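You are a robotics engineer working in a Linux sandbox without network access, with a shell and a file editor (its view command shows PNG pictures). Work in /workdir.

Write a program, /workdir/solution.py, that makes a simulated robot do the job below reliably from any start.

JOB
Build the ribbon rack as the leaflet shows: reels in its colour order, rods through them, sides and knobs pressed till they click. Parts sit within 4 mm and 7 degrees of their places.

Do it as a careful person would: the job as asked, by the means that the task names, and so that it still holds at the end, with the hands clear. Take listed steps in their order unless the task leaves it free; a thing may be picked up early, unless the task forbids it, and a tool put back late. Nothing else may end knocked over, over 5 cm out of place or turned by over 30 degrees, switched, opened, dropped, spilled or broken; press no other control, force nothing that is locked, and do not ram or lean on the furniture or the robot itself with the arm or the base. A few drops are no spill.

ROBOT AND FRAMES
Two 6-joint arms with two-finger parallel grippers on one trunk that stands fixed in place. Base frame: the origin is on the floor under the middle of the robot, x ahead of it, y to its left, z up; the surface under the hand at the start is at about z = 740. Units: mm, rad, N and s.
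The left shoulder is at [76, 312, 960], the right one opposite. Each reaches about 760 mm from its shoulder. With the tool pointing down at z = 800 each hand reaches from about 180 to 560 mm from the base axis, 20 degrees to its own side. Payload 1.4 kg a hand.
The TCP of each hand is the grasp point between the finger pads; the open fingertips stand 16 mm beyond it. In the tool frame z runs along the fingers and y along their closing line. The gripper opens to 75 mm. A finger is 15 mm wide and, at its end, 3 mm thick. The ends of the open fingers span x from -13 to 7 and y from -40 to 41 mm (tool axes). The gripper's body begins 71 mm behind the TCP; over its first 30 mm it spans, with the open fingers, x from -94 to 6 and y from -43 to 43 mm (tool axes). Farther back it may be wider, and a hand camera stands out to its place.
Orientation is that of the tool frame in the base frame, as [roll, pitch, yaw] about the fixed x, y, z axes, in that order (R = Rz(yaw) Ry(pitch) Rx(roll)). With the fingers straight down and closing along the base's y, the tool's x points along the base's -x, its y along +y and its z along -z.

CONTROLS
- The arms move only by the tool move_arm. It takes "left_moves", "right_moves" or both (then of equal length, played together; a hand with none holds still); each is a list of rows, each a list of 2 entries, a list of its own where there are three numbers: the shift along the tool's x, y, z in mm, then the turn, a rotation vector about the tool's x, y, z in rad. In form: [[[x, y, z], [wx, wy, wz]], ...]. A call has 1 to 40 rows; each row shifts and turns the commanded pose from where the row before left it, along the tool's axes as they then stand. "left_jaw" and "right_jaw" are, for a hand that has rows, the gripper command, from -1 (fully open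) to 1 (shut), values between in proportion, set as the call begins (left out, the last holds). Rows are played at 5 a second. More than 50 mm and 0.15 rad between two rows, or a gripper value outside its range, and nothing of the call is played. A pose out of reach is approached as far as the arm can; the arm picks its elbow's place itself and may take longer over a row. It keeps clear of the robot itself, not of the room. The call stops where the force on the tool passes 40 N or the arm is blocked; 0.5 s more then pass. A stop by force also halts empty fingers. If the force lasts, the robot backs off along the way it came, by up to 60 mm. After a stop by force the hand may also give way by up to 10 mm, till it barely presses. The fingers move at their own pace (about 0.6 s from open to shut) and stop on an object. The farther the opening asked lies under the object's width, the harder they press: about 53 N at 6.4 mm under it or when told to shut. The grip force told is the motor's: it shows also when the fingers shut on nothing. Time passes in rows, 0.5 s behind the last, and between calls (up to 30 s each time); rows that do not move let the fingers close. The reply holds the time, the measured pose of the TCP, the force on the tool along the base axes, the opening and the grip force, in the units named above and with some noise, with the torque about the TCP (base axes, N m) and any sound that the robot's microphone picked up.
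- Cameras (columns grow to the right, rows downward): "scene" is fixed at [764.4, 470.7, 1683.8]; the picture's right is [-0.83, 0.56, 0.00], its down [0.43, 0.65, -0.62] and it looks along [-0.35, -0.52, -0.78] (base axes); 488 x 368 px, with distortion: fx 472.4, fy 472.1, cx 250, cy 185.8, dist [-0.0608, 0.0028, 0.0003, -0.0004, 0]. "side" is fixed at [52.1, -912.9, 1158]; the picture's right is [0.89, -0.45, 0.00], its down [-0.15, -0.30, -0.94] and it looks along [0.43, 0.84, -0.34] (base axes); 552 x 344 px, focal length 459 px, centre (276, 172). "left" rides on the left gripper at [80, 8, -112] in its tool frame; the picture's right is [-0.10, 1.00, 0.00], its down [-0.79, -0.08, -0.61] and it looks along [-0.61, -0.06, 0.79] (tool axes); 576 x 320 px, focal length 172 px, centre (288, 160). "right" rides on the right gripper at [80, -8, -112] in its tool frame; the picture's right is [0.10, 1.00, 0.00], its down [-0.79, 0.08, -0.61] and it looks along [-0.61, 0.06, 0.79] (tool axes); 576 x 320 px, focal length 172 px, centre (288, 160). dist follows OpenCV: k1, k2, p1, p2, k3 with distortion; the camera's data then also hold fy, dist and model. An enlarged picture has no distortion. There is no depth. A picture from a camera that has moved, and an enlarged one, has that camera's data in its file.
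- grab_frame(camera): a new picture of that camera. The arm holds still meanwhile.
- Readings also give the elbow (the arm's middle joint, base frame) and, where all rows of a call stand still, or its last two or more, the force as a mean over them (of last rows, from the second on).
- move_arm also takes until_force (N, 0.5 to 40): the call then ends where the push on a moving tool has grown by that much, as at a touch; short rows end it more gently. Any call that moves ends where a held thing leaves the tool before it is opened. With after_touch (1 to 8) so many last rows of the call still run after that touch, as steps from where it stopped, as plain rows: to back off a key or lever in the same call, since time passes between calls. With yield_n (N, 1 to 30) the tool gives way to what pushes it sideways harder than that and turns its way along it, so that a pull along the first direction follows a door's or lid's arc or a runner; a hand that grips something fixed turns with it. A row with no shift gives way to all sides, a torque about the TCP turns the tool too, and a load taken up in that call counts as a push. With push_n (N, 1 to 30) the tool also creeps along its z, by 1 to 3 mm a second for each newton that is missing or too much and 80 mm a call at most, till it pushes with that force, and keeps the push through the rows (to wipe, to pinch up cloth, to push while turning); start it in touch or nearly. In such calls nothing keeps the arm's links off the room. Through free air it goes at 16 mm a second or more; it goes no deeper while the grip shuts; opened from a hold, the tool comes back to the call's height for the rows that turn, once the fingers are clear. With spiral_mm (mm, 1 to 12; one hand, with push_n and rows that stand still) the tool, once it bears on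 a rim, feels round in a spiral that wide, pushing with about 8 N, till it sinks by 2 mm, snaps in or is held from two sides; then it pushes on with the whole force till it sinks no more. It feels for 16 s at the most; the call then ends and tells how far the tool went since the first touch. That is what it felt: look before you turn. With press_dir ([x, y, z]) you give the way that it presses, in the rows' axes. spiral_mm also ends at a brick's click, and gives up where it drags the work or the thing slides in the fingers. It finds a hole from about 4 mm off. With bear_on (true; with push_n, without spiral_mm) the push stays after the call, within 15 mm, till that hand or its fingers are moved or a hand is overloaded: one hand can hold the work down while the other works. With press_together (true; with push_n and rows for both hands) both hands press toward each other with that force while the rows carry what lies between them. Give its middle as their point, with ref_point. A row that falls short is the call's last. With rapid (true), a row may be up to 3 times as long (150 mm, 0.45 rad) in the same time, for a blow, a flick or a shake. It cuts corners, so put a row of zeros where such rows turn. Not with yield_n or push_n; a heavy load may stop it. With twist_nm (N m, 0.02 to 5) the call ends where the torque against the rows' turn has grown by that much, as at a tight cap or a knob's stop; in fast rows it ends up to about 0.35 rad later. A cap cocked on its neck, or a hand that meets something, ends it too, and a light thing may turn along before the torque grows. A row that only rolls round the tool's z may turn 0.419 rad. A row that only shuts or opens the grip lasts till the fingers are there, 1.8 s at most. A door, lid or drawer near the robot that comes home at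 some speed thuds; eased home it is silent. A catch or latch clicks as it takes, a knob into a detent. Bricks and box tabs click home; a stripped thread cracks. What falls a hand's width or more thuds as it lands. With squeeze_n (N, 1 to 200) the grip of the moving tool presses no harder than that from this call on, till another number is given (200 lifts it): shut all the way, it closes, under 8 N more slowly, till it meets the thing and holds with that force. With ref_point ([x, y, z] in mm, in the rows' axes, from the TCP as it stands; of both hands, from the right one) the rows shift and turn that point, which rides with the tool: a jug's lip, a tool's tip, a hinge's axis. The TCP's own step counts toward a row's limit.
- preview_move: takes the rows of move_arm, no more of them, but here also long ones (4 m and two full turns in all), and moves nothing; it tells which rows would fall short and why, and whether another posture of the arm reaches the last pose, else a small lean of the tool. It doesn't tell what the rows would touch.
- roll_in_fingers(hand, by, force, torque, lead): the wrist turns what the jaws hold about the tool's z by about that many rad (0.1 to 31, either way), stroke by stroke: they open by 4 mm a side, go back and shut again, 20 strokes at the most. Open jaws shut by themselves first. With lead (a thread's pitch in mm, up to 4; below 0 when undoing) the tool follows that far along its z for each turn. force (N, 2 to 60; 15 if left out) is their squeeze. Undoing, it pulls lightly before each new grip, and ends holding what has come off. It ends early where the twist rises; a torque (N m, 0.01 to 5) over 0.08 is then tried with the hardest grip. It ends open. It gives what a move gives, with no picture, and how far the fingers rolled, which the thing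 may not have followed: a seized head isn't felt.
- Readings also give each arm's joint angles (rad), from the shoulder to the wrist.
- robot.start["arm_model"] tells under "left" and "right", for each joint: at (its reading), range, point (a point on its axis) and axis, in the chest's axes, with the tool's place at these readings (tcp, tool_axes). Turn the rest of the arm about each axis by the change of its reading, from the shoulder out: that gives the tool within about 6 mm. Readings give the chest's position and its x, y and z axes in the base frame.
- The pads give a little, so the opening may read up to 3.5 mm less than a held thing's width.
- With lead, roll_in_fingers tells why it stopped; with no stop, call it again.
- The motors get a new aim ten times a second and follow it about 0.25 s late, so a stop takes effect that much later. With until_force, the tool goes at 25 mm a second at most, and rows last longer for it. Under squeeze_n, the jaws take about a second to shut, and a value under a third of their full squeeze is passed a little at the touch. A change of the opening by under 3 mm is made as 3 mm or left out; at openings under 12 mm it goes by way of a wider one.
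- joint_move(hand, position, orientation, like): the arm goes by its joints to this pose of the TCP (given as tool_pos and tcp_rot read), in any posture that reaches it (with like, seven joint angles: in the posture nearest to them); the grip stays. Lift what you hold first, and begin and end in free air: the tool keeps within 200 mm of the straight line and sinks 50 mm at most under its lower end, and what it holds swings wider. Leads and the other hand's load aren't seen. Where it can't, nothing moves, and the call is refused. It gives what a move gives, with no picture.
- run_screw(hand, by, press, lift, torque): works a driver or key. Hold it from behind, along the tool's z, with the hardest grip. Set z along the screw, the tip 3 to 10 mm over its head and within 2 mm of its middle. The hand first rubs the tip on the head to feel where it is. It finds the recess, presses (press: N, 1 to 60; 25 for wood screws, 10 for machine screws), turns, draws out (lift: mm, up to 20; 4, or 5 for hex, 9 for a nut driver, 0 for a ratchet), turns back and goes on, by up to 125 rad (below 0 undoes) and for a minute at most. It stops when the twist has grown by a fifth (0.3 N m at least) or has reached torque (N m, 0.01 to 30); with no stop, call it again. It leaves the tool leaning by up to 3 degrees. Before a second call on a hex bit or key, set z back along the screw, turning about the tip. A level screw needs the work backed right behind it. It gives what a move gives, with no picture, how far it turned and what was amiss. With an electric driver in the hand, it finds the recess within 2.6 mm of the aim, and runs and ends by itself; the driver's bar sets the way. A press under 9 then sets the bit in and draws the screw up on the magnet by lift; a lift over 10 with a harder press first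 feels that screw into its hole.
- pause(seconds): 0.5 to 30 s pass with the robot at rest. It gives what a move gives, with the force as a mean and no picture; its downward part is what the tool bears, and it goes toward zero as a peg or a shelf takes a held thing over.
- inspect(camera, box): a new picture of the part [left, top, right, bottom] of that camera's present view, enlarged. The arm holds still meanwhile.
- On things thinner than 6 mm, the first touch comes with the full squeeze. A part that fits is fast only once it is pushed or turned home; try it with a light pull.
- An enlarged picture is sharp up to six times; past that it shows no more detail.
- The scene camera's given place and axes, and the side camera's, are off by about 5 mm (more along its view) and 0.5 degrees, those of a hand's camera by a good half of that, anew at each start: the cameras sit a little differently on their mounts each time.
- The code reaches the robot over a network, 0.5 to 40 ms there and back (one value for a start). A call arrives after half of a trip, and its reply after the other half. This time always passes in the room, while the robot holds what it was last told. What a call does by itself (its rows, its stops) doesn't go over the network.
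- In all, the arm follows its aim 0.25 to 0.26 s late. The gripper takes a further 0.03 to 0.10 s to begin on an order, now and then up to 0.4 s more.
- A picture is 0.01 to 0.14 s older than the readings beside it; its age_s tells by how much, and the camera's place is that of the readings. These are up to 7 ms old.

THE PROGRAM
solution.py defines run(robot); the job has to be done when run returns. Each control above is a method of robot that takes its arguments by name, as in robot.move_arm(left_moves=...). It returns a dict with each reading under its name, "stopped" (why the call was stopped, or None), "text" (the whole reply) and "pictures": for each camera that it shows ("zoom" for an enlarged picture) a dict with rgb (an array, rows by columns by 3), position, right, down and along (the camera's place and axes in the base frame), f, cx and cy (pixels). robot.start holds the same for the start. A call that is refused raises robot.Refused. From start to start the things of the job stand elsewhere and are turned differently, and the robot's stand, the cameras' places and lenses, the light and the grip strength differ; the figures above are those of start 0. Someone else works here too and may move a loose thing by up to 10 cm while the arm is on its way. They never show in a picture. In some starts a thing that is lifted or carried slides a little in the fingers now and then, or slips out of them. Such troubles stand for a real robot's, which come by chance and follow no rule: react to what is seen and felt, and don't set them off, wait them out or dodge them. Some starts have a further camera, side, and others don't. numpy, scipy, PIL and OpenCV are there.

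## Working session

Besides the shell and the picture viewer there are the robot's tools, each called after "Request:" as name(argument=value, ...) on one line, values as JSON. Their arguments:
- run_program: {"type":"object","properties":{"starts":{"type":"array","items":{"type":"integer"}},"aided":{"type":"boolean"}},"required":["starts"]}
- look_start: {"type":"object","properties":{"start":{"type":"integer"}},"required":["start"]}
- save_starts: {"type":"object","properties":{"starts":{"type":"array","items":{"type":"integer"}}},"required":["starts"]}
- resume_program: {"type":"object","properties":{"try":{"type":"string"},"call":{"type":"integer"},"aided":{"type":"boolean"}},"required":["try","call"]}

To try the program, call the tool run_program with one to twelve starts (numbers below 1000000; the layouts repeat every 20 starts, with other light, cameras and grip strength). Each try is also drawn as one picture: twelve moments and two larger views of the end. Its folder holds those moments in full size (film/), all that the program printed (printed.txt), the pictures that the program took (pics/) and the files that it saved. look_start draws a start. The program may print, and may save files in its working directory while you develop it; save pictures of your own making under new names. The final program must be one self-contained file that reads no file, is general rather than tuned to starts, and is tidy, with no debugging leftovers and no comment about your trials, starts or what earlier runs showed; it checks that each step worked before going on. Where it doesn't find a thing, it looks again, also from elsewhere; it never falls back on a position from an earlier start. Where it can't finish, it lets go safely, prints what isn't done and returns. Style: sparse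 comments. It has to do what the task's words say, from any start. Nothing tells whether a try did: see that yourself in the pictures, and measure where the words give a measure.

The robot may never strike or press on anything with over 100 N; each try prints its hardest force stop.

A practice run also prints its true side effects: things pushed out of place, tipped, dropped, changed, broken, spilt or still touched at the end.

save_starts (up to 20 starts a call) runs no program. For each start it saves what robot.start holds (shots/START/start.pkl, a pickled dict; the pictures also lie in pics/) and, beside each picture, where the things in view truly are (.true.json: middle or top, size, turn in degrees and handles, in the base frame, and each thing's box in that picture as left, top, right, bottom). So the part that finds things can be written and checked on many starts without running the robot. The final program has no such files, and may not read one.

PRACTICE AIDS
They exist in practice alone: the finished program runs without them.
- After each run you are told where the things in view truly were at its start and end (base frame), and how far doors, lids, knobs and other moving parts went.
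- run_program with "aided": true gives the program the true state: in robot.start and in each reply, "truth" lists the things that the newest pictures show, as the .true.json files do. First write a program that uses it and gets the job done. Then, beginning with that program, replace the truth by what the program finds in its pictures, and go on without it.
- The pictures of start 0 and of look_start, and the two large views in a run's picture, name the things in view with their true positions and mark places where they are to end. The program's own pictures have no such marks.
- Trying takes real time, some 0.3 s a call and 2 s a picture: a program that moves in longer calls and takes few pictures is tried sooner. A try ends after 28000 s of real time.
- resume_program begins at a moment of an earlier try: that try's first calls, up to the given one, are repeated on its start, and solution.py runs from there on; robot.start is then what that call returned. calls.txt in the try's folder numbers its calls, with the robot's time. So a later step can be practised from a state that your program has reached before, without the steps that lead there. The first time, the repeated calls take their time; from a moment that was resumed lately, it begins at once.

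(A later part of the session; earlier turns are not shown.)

```bash
cd /workdir && cat hooks.py build.py go.sh lg.sh devlib.py; ls; cat x10.py
```

```text
import os, pickle, time, traceback
np.set_printoptions(suppress=True, linewidth=200, precision=1, floatmode="fixed")
LOG = open("log.txt", "w"); SPENT = {}; N = dict(call=0, pic=0, depth=0)
def say(*a): print("  " * N["depth"] + " ".join(str(x) for x in a), file=LOG, flush=True)
class Counted:
    def __init__(self, robot): self.robot, self.start, self.Refused = robot, robot.start, robot.Refused
    def __getattr__(self, name):
        def f(**kw):
            N["call"] += 1
            t0 = time.time(); r = getattr(self.robot, name)(**kw); SPENT[name] = SPENT.get(name, 0) + time.time() - t0; N["t"] = r.get("t", N.get("t"))
            N["reply"] = r
            extra = [l for l in r["text"].split("\n") if l and not l.startswith(("t:", "left_", "right_", "chest", "left joints", "right joints"))]
            if name not in ("inspect", "grab_frame") and extra: say("#%d" % N["call"], name, "|".join(extra)[:420])
            return r
        return f
def overlay(view, E):
    im = cv2.resize(view.rgb, None, fx=2, fy=2, interpolation=cv2.INTER_CUBIC)
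    if len(E.uv):
        X, r, w, J = E.residuals(1.5)
        for p, t, ww, rg in zip(view.project(X)[0], E.tangent, w, E.ridge):
            q = (p + 0.5) * 2 - 0.5
            cv2.line(im, tuple(((q - 2 * t) * 16).astype(int)), tuple(((q + 2 * t) * 16).astype(int)), ((0, 255, 255) if rg else (0, 255, 0)) if ww > 0.3 else (255, 0, 0), 1, cv2.LINE_AA, 4)
    return im
def six(d): return "%s %s" % (d[:3], np.degrees(d[3:]))
def wrap(cls, name, fn):
    if hasattr(cls, name):
        old = getattr(cls, name); setattr(cls, name, lambda self, *a, **k: fn(old, self, *a, **k))
_fit = fit
def fit(views, *a, **k):
    out = _fit(views, *a, **k); N["last"] = views[0], out[0]; return out
def shot(tag):
    N["pic"] += 1; os.makedirs("ov", exist_ok=True); view, sets = N["last"]
    for E, k in zip(sets, ("", "b", "c")): cv2.imwrite("ov/%03d%s.jpg" % (N["pic"], k), overlay(E.view, E)[..., ::-1])
    return "%s p%d ag %.2f" % (tag, N["pic"], agreement(sets))
def h_look(old, self, arm, loose=(), *a, **k):
    T0 = arm.tool; B0 = {b: (arm.grip if b is arm.load else b.T) for b in [*dict(loose), self.base]}
    try: seen = old(self, arm, loose, *a, **k)
    finally: tag = shot("look " + arm.name[0])
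    say(tag, "d%.1f" % norm(T0[:3, 3] - arm.tool[:3, 3]), *["| %s %.2f%s" % (b.name, seen.get(b, 0), " at %s r %s" % (self.in_rack(b) if b is arm.load else b.at, lean(b)) + (" tip %s" % self.in_rack(b, (0, -148, 0)) if b.kind == "rod" and b is arm.load else "") + (" slip %.1f" % np.degrees(gap(T, arm.grip)[4]) if b is arm.load else "")) for b, T in B0.items() if b.name != "base" or norm(b.at - T[:3, 3]) > 1])
    for b in dict(loose):
        if b.kind in ("rod", "knob", "rail"):
            mid = apply(b.T, (0, -66, 0) if b.kind == "rod" else (0, 0, 0)); tr = [t for t in N["reply"].get("truth", []) if t["name"] == dict(rod="rod", knob="rod knob", rail="top rail")[b.kind]]
            if tr:
                t = min(tr, key=lambda t: norm(np.array(t["centre"]) - KIT0 - mid)); say("      truth-est", np.array(t["centre"]) - KIT0 - mid, "yaw", t.get("yaw"), "tilt", t.get("tilt"))
    return seen
KIT0 = np.array([398, -140, 750.0])
def h_move(name):
    def f(old, self, arm, goal, *a, **k):
        c = N["call"]; r = old(self, arm, goal, *a, **k); goal = a[-1] if a and name == "glide" else goal
        say(name, "x%d" % (N["call"] - c), "miss", six(gap(goal, arm.tool))) if N["call"] > c else 0; return r
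    return f
def h_step(name):
    def f(old, self, *a, **k):
        say("#%d" % N["call"], name, *[getattr(x, "name") for x in a if hasattr(x, "name")]); N["depth"] += 1
        try: return old(self, *a, **k)
        except Snag as e: say("SNAG", e); raise
        finally: N["depth"] -= 1
    return f
def h_seat(old, self, arm):
    m = arm.mount; old(self, arm); say(shot("mount"), six(gap(m, arm.mount)))
def h_jaws(old, self, arm, *a, **k):
    old(self, arm, *a, **k); a[0] or say("jaws", arm.name[0], arm.opening)
wrap(Builder, "look", h_look); wrap(Builder, "seat_camera", h_seat); wrap(Builder, "jaws", h_jaws)
for n in ("glide", "settle"): wrap(Builder, n, h_move(n))
for n in dir(Builder):
    if n in ("wake", "pick", "put_down", "search", "recover") or n.startswith(("set_", "press")): wrap(Builder, n, h_step(n))
def checkpoint(cell, tag):
    keep = lambda o, skip: {k: v for k, v in vars(o).items() if k not in skip}
    state = dict(arms=[dict(keep(a, ("chain", "fingers", "palm", "links", "load")), load=a.load and a.load.name) for a in cell.arms],
                 parts={n: b.T for n, b in cell.parts.items()}, start=cell.robot.start, built=[b.name for b in cell.built],
                 cell={k: v for k, v in vars(cell).items() if isinstance(v, (np.ndarray, int, float, set))}, scene=cell.scene.T)
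    pickle.dump(state, open("ck_%s.pkl" % tag.replace(" ", "_"), "wb")); say("CHECKPOINT", tag, "call", N["call"])
def restore(robot, path):
    state = pickle.load(open(path, "rb")); now = robot.start; robot.start = state["start"]
    cell = Builder(robot); vars(cell).update(state["cell"]); cell.scene.T = state["scene"]
    for n, T in state["parts"].items(): cell.parts[n].T = T
    for a, s in zip(cell.arms, state["arms"]): vars(a).update(s, load=s["load"] and cell.parts[s["load"]])
    cell.built = [cell.parts[n] for n in state.get("built", RIBBON)]
    return cell
def lean(b):
    R = b.T[:3, :3]
    if b.kind in ("reel", "rod", "knob"): return np.degrees(np.arcsin(np.clip(R[:, 1] * np.sign(R[1, 1]), -1, 1)))[[2, 0]] * (1, -1)
    return np.degrees(rotvec(R if R[0, 0] > 0 else R @ rot(np.pi * EZ)))
def h_play(old, self, aims, free=True, **k):
    try: return old(self, aims, free, **k)
    finally:
        import sys
        if sys._getframe(2).f_code.co_name == "press": say("push", *["%s F %s at %s" % (a.name, a.force, a.tool[:3, 3]) for a in aims])
wrap(Builder, "play", h_play)
import sys, glob
upto = sys.argv[1]; extra = sys.argv[2:]
parts = [open(f).read().strip('\n') for f in sorted(glob.glob('/workdir/src/*.py')) if f.split('/')[-1][0] <= upto]
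parts += [open(f).read().strip('\n') for f in extra]
open('/workdir/solution.py', 'w').write('\n\n\n'.join(parts) + '\n')
#!/bin/bash
# go.sh script checkpoint call
echo "CK, CALL = '/workdir/runs/$2', $3" > /tmp/ck.py; cd /workdir; python3 build.py z hooks.py /tmp/ck.py $1 && python3 -m pyflakes solution.py 2>/dev/null | grep -v "hooks\|redefinition" | head
#!/bin/bash
cat /workdir/runs/$1/log.txt | cut -c1-${2:-190} | sed 's/  */ /g; s/\[ /[/g' | grep -v "^ glide x1 miss\|~~~\|\^\^\^"
import dev, pickle, time, sys, glob
globals().update(dev.load())
def draw(view, E, scale=2, colour_by_weight=True, sc=1.5):
    im = cv2.resize(view.rgb, None, fx=scale, fy=scale, interpolation=cv2.INTER_CUBIC)
    if len(E.uv):
        X, r, w, J = E.residuals(sc)
        uv = view.project(X)[0]
        for p, t, ww, rg in zip(uv, E.tangent, w, E.ridge):
            q = (p + 0.5) * scale - 0.5
            c = ((0, 255, 255) if rg else (0, 255, 0)) if ww > 0.3 else (255, 0, 0)
            cv2.line(im, tuple(((q - 2 * t) * 16).astype(int)), tuple(((q + 2 * t) * 16).astype(int)), c, 1, cv2.LINE_AA, 4)
    return im
def tile(ims, cols, out):
    w = max(i.shape[1] for i in ims); h = max(i.shape[0] for i in ims)
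    W = np.zeros((h * ((len(ims) + cols - 1) // cols), w * cols, 3), np.uint8)
    for k, im in enumerate(ims): W[k // cols * h:k // cols * h + im.shape[0], k % cols * w:k % cols * w + im.shape[1]] = im
    cv2.imwrite(out, W[..., ::-1])
build.py
dev.py
devlib.py
ed.py
eyes.pkl
eyes2.pkl
eyes6.pkl
go.sh
hooks.py
lg.sh
mont.py
pics
plot.py
rect.py
runs
shots
solution.py
src
start0
t1.py
t10.py
t11.py
t12.py
t13.py
t14.py
t15.py
t16.py
t17.py
t19.py
t2.py
t20.py
t3.py
t4.py
t5.py
t6.py
t7.py
t8.py
t9.py
v
x1.py
x10.py
x2.py
x3.py
x4.py
x5.py
x6.py
x7.py
x8.py
x9.py
def run(robot):
    t0 = time.time()
    try:
        c = Builder(Counted(robot))
        for a in c.arms: c.relax(a)
        for a in c.arms: c.park(a)
        for a in c.arms: c.wake(a)
        checkpoint(c, "awake")
        for k, n in enumerate(["teal", "blue"]):
            part, place = c.parts[n], pose((ROW, (1.5 - k) * PITCH, AXLE))
            arm, goal = c.fetch(part, [place, reel_pose(place, 14, 2, 8), nudged(reel_pose(place, 14, 1, 15), 40 * unit((0, -0.25, 1)))], c.arms)
            c.set_reel(arm, goal, place); part.T = c.base.T @ place; c.built.append(part); checkpoint(c, n)
    except Exception: say(traceback.format_exc()); print("FAIL")
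    print("took", round(t0) % 100000, round(time.time() - t0), {k: round(v) for k, v in SPENT.items()}, N.get("t"), N["call"])
```

```bash
cd /workdir && cat x7.py x8.py x9.py; cat t14.py; cat dev.py; ./lg.sh 022_start0 | tail -60
```

```text
def run(robot):
    c = restore(Counted(robot), "/workdir/runs/012_start0/ck_awake.pkl"); t0 = time.time(); N["call"] = 23
    try:
        for x, row in ((45, "teal blue purple pink"), (-45, "red orange yellow green")):
            for i, n in enumerate(row.split()):
                part, place = c.parts[n], pose((x, (1.5 - i) * PITCH, AXLE))
                arm, A, B, T = plan_carry(c, part, c.base.T @ place, [np.zeros(6), (0, -3, 8, 0.25, 0, 0), (0, -14, 55, 0.25, 0, 0)])
                c.park(c.other(arm)); c.pick(arm, part, A); c.set_reel(arm, B, place)
                checkpoint(c, n)
        for a in c.arms: c.park(a)
        checkpoint(c, "reels")
    except Exception: traceback.print_exc(); say(traceback.format_exc())
    print("took", round(time.time() - t0), {k: round(v) for k, v in SPENT.items()}, N["t"], N["call"])
def side_pose(out, share, x, y, z):
    slot = pose((-40.6 + x, out * (54.8 + y), DECK + z))
    return slot @ turn(EY, -7 * share) @ turn(EX, out * 4.5 * share) @ pose((40, out * 5.85, 12.3))
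def torques(arm):
    r = N["reply"]; J = arm.chain.forward(arm.q)[1]
    tau = -np.r_[r[arm.name + "_wrist_force"], np.array(r[arm.name + "_moment"]) * 1e3] @ J
    say("   aim-q", (arm.aim - arm.q) * 1e3, "tau", tau / 100, "K", tau / (arm.aim - arm.q) / 1e3)
def run(robot):
    c = restore(Counted(robot), "/workdir/runs/013_start0/ck_reels.pkl"); t0 = time.time(); N["call"] = 210
    try:
        for n, g in (("left side", 1), ("right side", -1)):
            part, place = c.parts[n], pose((0, g * SIDE_Y, DECK))
            arm, A, B, T = plan_carry(c, part, [c.base.T @ T for T in (place, side_pose(g, 1, 4, 3, 3), side_pose(g, 0, 0, 4, 50))])
            o = c.other(arm)
            c.park(o); c.look(o); c.pick(arm, part, A)
            say("tool z", B[:3, 2], "q", arm.inverse(B)[0] * 10)
            goal = lambda *a: c.holding(arm, B, c.base.T @ side_pose(g, *a))
            see = lambda: (c.look_held(arm, c.base.T[:3, 3] + (0, g * 61, 55), 1, True), say("corner", apply(inv(c.base.T) @ part.T @ (np.eye(4) if part.T[0, 0] > 0 else turn(EZ, 180)), [(-40, -g * 5.85, -12.3), (40, -g * 5.85, -12.3)]).ravel() - (-40.6, g * 54.8, DECK, 40.6, g * 54.8, DECK)))
            c.hover(arm, goal(0, 0, 5, 0), least=40)
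            see()
            c.glide(arm, goal(1, 5, 4, 10), pace=8)
            see()
            checkpoint(c, n + " over")
            c.glide(arm, goal(1, 5, 3.5, 3), pace=3); see()
            c.glide(arm, goal(1, 5, -1.8, 3), pace=2, free=False); see()
            c.glide(arm, goal(1, 5, -1.3, -5), pace=2, free=False); see()
            c.glide(arm, goal(1, -1.5, 0, -5), pace=2, free=False); see()
            c.glide(arm, goal(0, -1, 0.3, -5), pace=3, free=False); see()
            c.glide(arm, goal(0, 0.6, 0.45, -12.3), pace=3, free=False); see()
            checkpoint(c, n + " in")
            rest = arm.aim
            for F in (6, 12, 18, 24, 30):
                aim = rest + arm.brace(-F * EZ, arm.tool[:3, 3])
                r = c.play({arm: np.linspace(arm.aim, aim, 4)[1:]}, False)
                say("F", F, arm.force, "at", part.at, lean(part)); torques(arm)
                if "click" in r["text"]: break
            see()
            c.play({arm: np.linspace(arm.aim, arm.q, 4)[1:]}, False); see()
            c.release(arm); part.T = c.base.T @ place; c.built.append(part)
        for a in c.arms: c.park(a)
        checkpoint(c, "sides")
    except Exception: traceback.print_exc(); say(traceback.format_exc())
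    print("took", round(time.time() - t0), {k: round(v) for k, v in SPENT.items()}, N.get("t"), N["call"])
def run(robot):
    c = restore(Counted(robot), CK); t0 = time.time(); N["call"] = CALL; c.clicks = 0
    try:
        def done(part, place): part.T = c.base.T @ place; c.built.append(part); checkpoint(c, part.name)
        todo = lambda n: c.parts[n] not in c.built
        for n, g in (("left side", 1), ("right side", -1)):
            if not todo(n): continue
            part, place = c.parts[n], pose((0, g * SIDE_Y, DECK))
            arm, goal = c.fetch(part, [place, side_pose(place, 7, 3, 4, 3, 3), side_pose(place, 0, 0, 0, 4, 50)], c.arms)
            c.look(c.other(arm)); c.set_side(arm, goal, place); done(part, place)
        for n, x in (("left rod", ROW), ("right rod", -ROW)):
            if not todo(n): continue
            part, place = c.parts[n], pose((x, 67, AXLE))
            arm, goal = c.fetch(part, [place @ pose(p) for p in ((0, 0, 0), (0, 80, 0), (0, 165, 0), (0, 175, 20))], c.arms)
            c.look(c.other(arm)); c.set_rod(arm, goal, place); done(part, place)
        for n, r, x in (("right knob", "right rod", -ROW), ("left knob", "left rod", ROW)):
            if not todo(n): continue
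            part, place, rod = c.parts[n], pose((x, -77, AXLE)), c.parts[r]
            arm, goal = c.fetch(part, [place @ pose(p) for p in ((0, 0, 0), (0, -25, 0), (0, -45, 20))], c.arms[1:])
            c.set_knob(arm, goal, place, rod, c.arms[0], rod.T @ KINDS["rod"].holds[0]); done(part, place)
        part, place = c.parts["rail"], pose((0, 0, 95.4))
        arm, goal = c.fetch(part, [place, rail_pose(place, 20, -2.5, 0, 3), rail_pose(place, 0, 0, 0, 35)], c.arms)
        c.look(c.other(arm)); c.set_rail(arm, goal, place); done(part, place)
        for a in c.arms: c.park(a)
    except Exception: say(traceback.format_exc())
    print("took", round(time.time() - t0), {k: round(v) for k, v in SPENT.items()}, N.get("t"), N["call"])
from devlib import *
np.set_printoptions(suppress=True, linewidth=200, precision=2, floatmode='fixed')
class R: pass
UP=LIFT
for s in (int(a) for a in sys.argv[1:]):
    r=R(); r.start=pickle.load(open(f'shots/{s}/start.pkl','rb')); c=Cell(r); P=c.parts
    out=[]
    jobs=[(n,pose((x,(1.5-i)*PITCH,AXLE)),UP) for x,row in ((45,'teal blue purple pink'),(-45,'red orange yellow green')) for i,n in enumerate(row.split())]
    jobs+=[('left side',pose((0,SIDE_Y,DECK)),UP),('right side',pose((0,-SIDE_Y,DECK)),UP)]
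    jobs+=[(n,pose((x,66.3,AXLE)),[0*EY,80*EY,160*EY,160*EY+50*EZ]) for n,x in (('left rod',45),('right rod',-45))]
    jobs+=[(n,pose((x,-77,AXLE)),[0*EY,-25*EY,-25*EY+50*EZ]) for n,x in (('right knob',45),('left knob',-45))]
    jobs+=[('rail',pose((0,0,95.4)),UP)]
    t=time.time()
    for n,T,way in jobs:
        p=P[n]; o=n+':'
        for k in range(3):
            try: arm,A,B,to=plan_carry(c,p,T,way)
            except Snag: o+='NONE'; break
            o+=arm.name[0]+'%.1f/%.1f'%(arm.inverse(A)[0][2],arm.inverse(B)[0][2]); p.T=to
            if to is T: break
            o+='>(%d,%d,%d)>'%(*to[:2,3],np.degrees(np.arctan2(to[1,0],to[0,0])))
        p.T=T; out.append(o)
    print(s,c.kit[:2,3].round(),'%.0fs'%(time.time()-t),*out)
import glob, pickle, sys, time
def load(upto='z'):
    g = {}
    for f in sorted(glob.glob('/workdir/src/*.py')):
        if f.split('/')[-1][0] <= upto:
            exec(compile(open(f).read(), f, 'exec'), g)
    return g
 truth-est [1.0 -0.7 0.3] yaw 135.0 tilt 90
 look r p8 ag 0.66 d1.4 | left knob 0.58 at [-44.9 120.0 10.6] r [-0.7 -45.2]
 truth-est [-0.1 -0.0 0.4] yaw 135.0 tilt 90
 settle x3 miss [-1.3 -0.5 -0.1] [-0.1 0.3 -0.1]
 jaws r 20.5
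 look r p9 ag 0.68 d0.2 | left knob 0.57 at [-44.9 120.1 10.6] r [-0.7 -45.4]
 truth-est [-0.1 -0.1 0.4] yaw 135.0 tilt 90
#504 set_knob right left rod left
 look r p10 ag 0.60 d1.2 | left knob 0.63 at [44.1 -123.1 68.3] r [0.2 -0.4] slip -0.8
 truth-est [1.4 0.4 0.7] yaw 2.0 tilt 90
 look r p11 ag 0.67 d0.8 | left knob 0.57 at [47.8 -106.4 45.2] r [-2.1 0.2] slip -2.1
 truth-est [0.4 -0.2 0.9] yaw 2.0 tilt 90
 look l p12 ag 0.74 d1.8 | left rod 0.50 at [44.8 68.5 45.3] r [0.1 0.3]
 truth-est [-0.2 -2.5 -1.2] yaw -179.0 tilt 90
 look l p13 ag 0.60 d0.2 | left rod 0.47 at [44.6 69.2 45.2] r [0.1 0.2]
 truth-est [0.1 -3.2 -1.1] yaw -179.0 tilt 90
 jaws l 20.5
 look r p14 ag 0.68 d0.3 | left knob 0.60 at [46.5 -105.4 43.3] r [-2.6 0.2] slip -0.4 | base 0.00 at [0.1 0.3 0.0] r [0.1 -0.0 0.3]
 truth-est [-0.2 -0.1 0.8] yaw 1.0 tilt 90
 settle x6 miss [0.1 -0.3 0.4] [-0.2 0.0 0.1]
 look r p15 ag 0.69 d0.4 | left knob 0.83 at [45.5 -96.7 45.8] r [0.3 0.4] slip 0.5
 truth-est [-0.2 -0.5 1.3] yaw 13.0 tilt 93
 look r p16 ag 0.70 d0.4 | left knob 0.89 at [45.3 -88.6 44.7] r [-0.5 0.2] slip 0.1
 truth-est [0.0 -0.5 1.4] yaw 9.0 tilt 92
 look r p17 ag 0.74 d0.6 | left knob 0.00 at [45.4 -80.8 44.6] r [-0.6 0.0] slip 0.0
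 truth-est [-0.1 -0.3 1.5] yaw 8.0 tilt 92
 #527 press
 push right F [7.1 -10.3 -2.8] at [46.0 -76.5 59.2] left F [-8.0 15.5 2.8] at [45.8 81.3 56.2]
 #529 move_arm heard: snap
 push right F [4.7 -15.5 -2.9] at [45.8 -73.8 59.3] left F [-5.1 20.0 2.6] at [45.6 79.7 56.9]
 push right F [2.4 -0.6 -1.0] at [45.9 -75.7 58.6] left F [-4.3 3.0 0.6] at [44.2 81.3 55.8]
 push right F [-0.3 0.4 -0.7] at [46.3 -77.8 58.5] left F [-3.2 2.1 0.3] at [44.3 81.5 55.8]
 look r p18 ag 0.73 d0.4 | left knob 0.00 at [45.6 -79.4 44.3] r [-0.4 -0.3] slip 0.0
 truth-est [-0.2 -0.5 1.7] yaw 7.0 tilt 91
CHECKPOINT left knob call 536
#537 pick right rail
 look r p19 ag 0.59 d0.8 | rail 0.49 at [145.2 0.6 14.0] r [0.1 0.0 0.1]
 truth-est [-0.2 -0.6 0.0] yaw -90.0 tilt 0
 look r p20 ag 0.68 d1.0 | rail 0.54 at [145.5 -0.1 14.0] r [-0.0 0.0 -0.2]
 truth-est [-0.5 0.1 -0.0] yaw -90.0 tilt 0
 settle x3 miss [0.9 0.1 1.1] [0.1 0.1 -0.2]
 jaws r 21.1
 look r p21 ag 0.72 d0.5 | rail 0.57 at [147.2 0.0 14.0] r [0.1 0.0 -0.7]
 truth-est [-0.2 -0.0 -0.0] yaw -90.0 tilt 0
look l p22 ag 0.84 d1.5
#550 set_rail right
 look r p23 ag 0.70 d0.9 | rail 0.79 at [-1.6 1.1 132.4] r [-0.3 0.3 0.2] slip 0.4
 truth-est [0.1 0.4 -0.4] yaw 90.0 tilt 0
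 look r p24 ag 0.73 d0.8 | rail 0.82 at [-4.1 1.3 114.7] r [0.4 -19.4 0.4] slip -0.1
 truth-est [-0.1 0.0 0.3] yaw 91.0 tilt 21
 settle x1 miss [-0.3 0.1 -1.0] [0.1 0.3 -0.2]
 look r p25 ag 0.72 d0.5 | rail 0.72 at [-4.1 0.0 105.6] r [-0.5 -20.0 0.5] slip -0.2
 truth-est [0.0 0.2 0.3] yaw 90.0 tilt 21
 look r p26 ag 0.72 d0.5 | rail 0.73 at [-1.9 0.1 104.1] r [-0.4 -19.8 0.5] slip -0.0
 truth-est [-0.1 0.1 -0.1] yaw 90.0 tilt 21
 look r p27 ag 0.70 d0.6 | rail 0.71 at [0.6 0.5 99.2] r [-0.1 -0.1 0.1] slip 0.1
 truth-est [0.2 -0.2 -0.2] yaw 90.0 tilt 2
 look r p28 ag 0.68 d1.1 | rail 0.66 at [0.2 0.0 96.3] r [-0.0 0.2 0.4] slip -0.1
 truth-est [0.4 0.4 -0.4] yaw 90.0 tilt 1
CHECKPOINT rail call 572
```

```bash
cd /workdir && ls runs/ runs/022_start0; cat runs/022_start0/printed.txt | head; python3 - <<'E'
import json,glob
for f in sorted(glob.glob('/workdir/runs/022_start0/*.json')): print(f)
f=sorted(glob.glob('/workdir/runs/022_start0/pics/*'))
print(f[-6:])
E
```

```text
runs/:
002_start12
003_start10
003_start14
003_start17
003_start19
003_start27
003_start44
004_start0
004_start12
004_start6
005_start1
005_start8
006_start0
007_start0
007_start1
008_start2
009_start2
010_start2
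011_start2
012_start0
013_start0
014_start0
015_start0
016_start0
017_start0
018_start0
019_start0
020_start0
021_start0
022_start0
023_start17
023_start18
023_start2
023_start6
023_start7
023_start8

runs/022_start0:
calls.txt
ck_left_knob.pkl
ck_rail.pkl
film
film.png
log.txt
ov
pics
printed.txt
solution.py
took 557 {'move_arm': 517, 'grab_frame': 7, 'inspect': 13} 965.5 573
['/workdir/runs/022_start0/pics/624_zoom.json', '/workdir/runs/022_start0/pics/624_zoom.png', '/workdir/runs/022_start0/pics/626_right.json', '/workdir/runs/022_start0/pics/626_right.png', '/workdir/runs/022_start0/pics/627_zoom.json', '/workdir/runs/022_start0/pics/627_zoom.png']
```

```bash
cd /workdir && ls runs/022_start0/film; cat shots/0/pics/*scene*.true.json 2>/dev/null | head -c 5000; ls shots/0 shots/0/pics
```

```text
00_477s.png
01_503s.png
02_560s.png
03_597s.png
04_629s.png
05_662s.png
06_741s.png
07_782s.png
08_823s.png
09_868s.png
10_965s.png
11_965s.png
{"time_s": 0.0, "things": [{"name": "rod", "centre": [433.0, 165.0, 769.0], "size": [22.0, 22.0, 164.0], "yaw": -90.0, "tilt": 90, "foot_top_z": [755.0, 782.0], "box": [265, 268, 330, 314]}, {"name": "rod", "centre": [433.0, -445.0, 769.0], "size": [22.0, 22.0, 164.0], "yaw": -90.0, "tilt": 90, "foot_top_z": [755.0, 782.0], "box": [136, 108, 190, 136]}, {"name": "red ribbon reel", "centre": [513.0, -305.0, 777.0], "size": [54.0, 54.0, 21.0], "yaw": 180.0, "tilt": 90, "foot_top_z": [750.0, 804.0], "box": [148, 155, 172, 176]}, {"name": "orange ribbon reel", "centre": [353.0, 25.0, 777.0], "size": [54.0, 54.0, 21.0], "yaw": 180.0, "tilt": 90, "foot_top_z": [750.0, 804.0], "box": [276, 214, 301, 238]}, {"name": "yellow ribbon reel", "centre": [513.0, 95.0, 777.0], "size": [54.0, 54.0, 21.0], "yaw": 180.0, "tilt": 90, "foot_top_z": [750.0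, 804.0], "box": [234, 273, 260, 297]}, {"name": "green ribbon reel", "centre": [353.0, -375.0, 777.0], "size": [54.0, 54.0, 21.0], "yaw": 180.0, "tilt": 90, "foot_top_z": [750.0, 804.0], "box": [190, 114, 211, 134]}, {"name": "teal ribbon reel", "centre": [513.0, 25.0, 777.0], "size": [54.0, 54.0, 21.0], "yaw": 180.0, "tilt": 90, "foot_top_z": [750.0, 804.0], "box": [216, 248, 242, 273]}, {"name": "blue ribbon reel", "centre": [513.0, -375.0, 777.0], "size": [54.0, 54.0, 21.0], "yaw": 180.0, "tilt": 90, "foot_top_z": [750.0, 804.0], "box": [136, 138, 159, 159]}, {"name": "purple ribbon reel", "centre": [353.0, -305.0, 777.0], "size": [54.0, 54.0, 21.0], "yaw": 180.0, "tilt": 90, "foot_top_z": [750.0, 804.0], "box": [203, 129, 225, 150]}, {"name": "pink ribbon reel", "centre": [353.0, 95.0, 777.0], "size": [54.0, 54.0, 21.0], "yaw": 180.0, "tilt": 90, "foot_top_z": [750.0, 804.0], "box": [295, 236, 319, 260]}, {"name": "top rail", "centre": [543.0, -140.0, 764.0], "size": [152.0, 22.0, 12.0], "yaw": -90.0, "tilt": 0, "foot_top_z": [758.0, 770.0], "box": [162, 194, 202, 244]}, {"name": "rack side", "centre": [433.0, 235.0, 798.0], "size": [12.0, 144.0, 96.0], "yaw": -90.0, "tilt": 0, "foot_top_z": [750.0, 845.0], "box": [288, 284, 352, 341]}, {"name": "rod knob", "centre": [433.0, 60.0, 761.0], "size": [22.0, 22.0, 20.0], "yaw": 0.0, "tilt": 90, "foot_top_z": [747.0, 774.0], "box": [262, 252, 274, 264]}, {"name": "rack side", "centre": [433.0, -515.0, 798.0], "size": [12.0, 144.0, 96.0], "yaw": -90.0, "tilt": 0, "foot_top_z": [750.0, 845.0], "box": [123, 81, 175, 121]}, {"name": "rod knob", "centre": [433.0, -340.0, 761.0], "size": [22.0, 22.0, 20.0], "yaw": 0.0, "tilt": 90, "foot_top_z": [747.0, 774.0], "box": [177, 144, 187, 154]}, {"name": "rack base", "centre": [394.0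, -140.0, 763.0], "size": [170.0, 177.0, 26.0], "yaw": -90.0, "tilt": 0, "foot_top_z": [750.0, 776.0], "box": [186, 154, 283, 234]}]}shots/0:
pics
start.pkl

shots/0/pics:
000_left.json
000_left.png
000_left.true.json
000_right.json
000_right.png
000_right.true.json
000_scene.json
000_scene.png
000_scene.true.json
000_side.json
000_side.png
000_side.true.json
```

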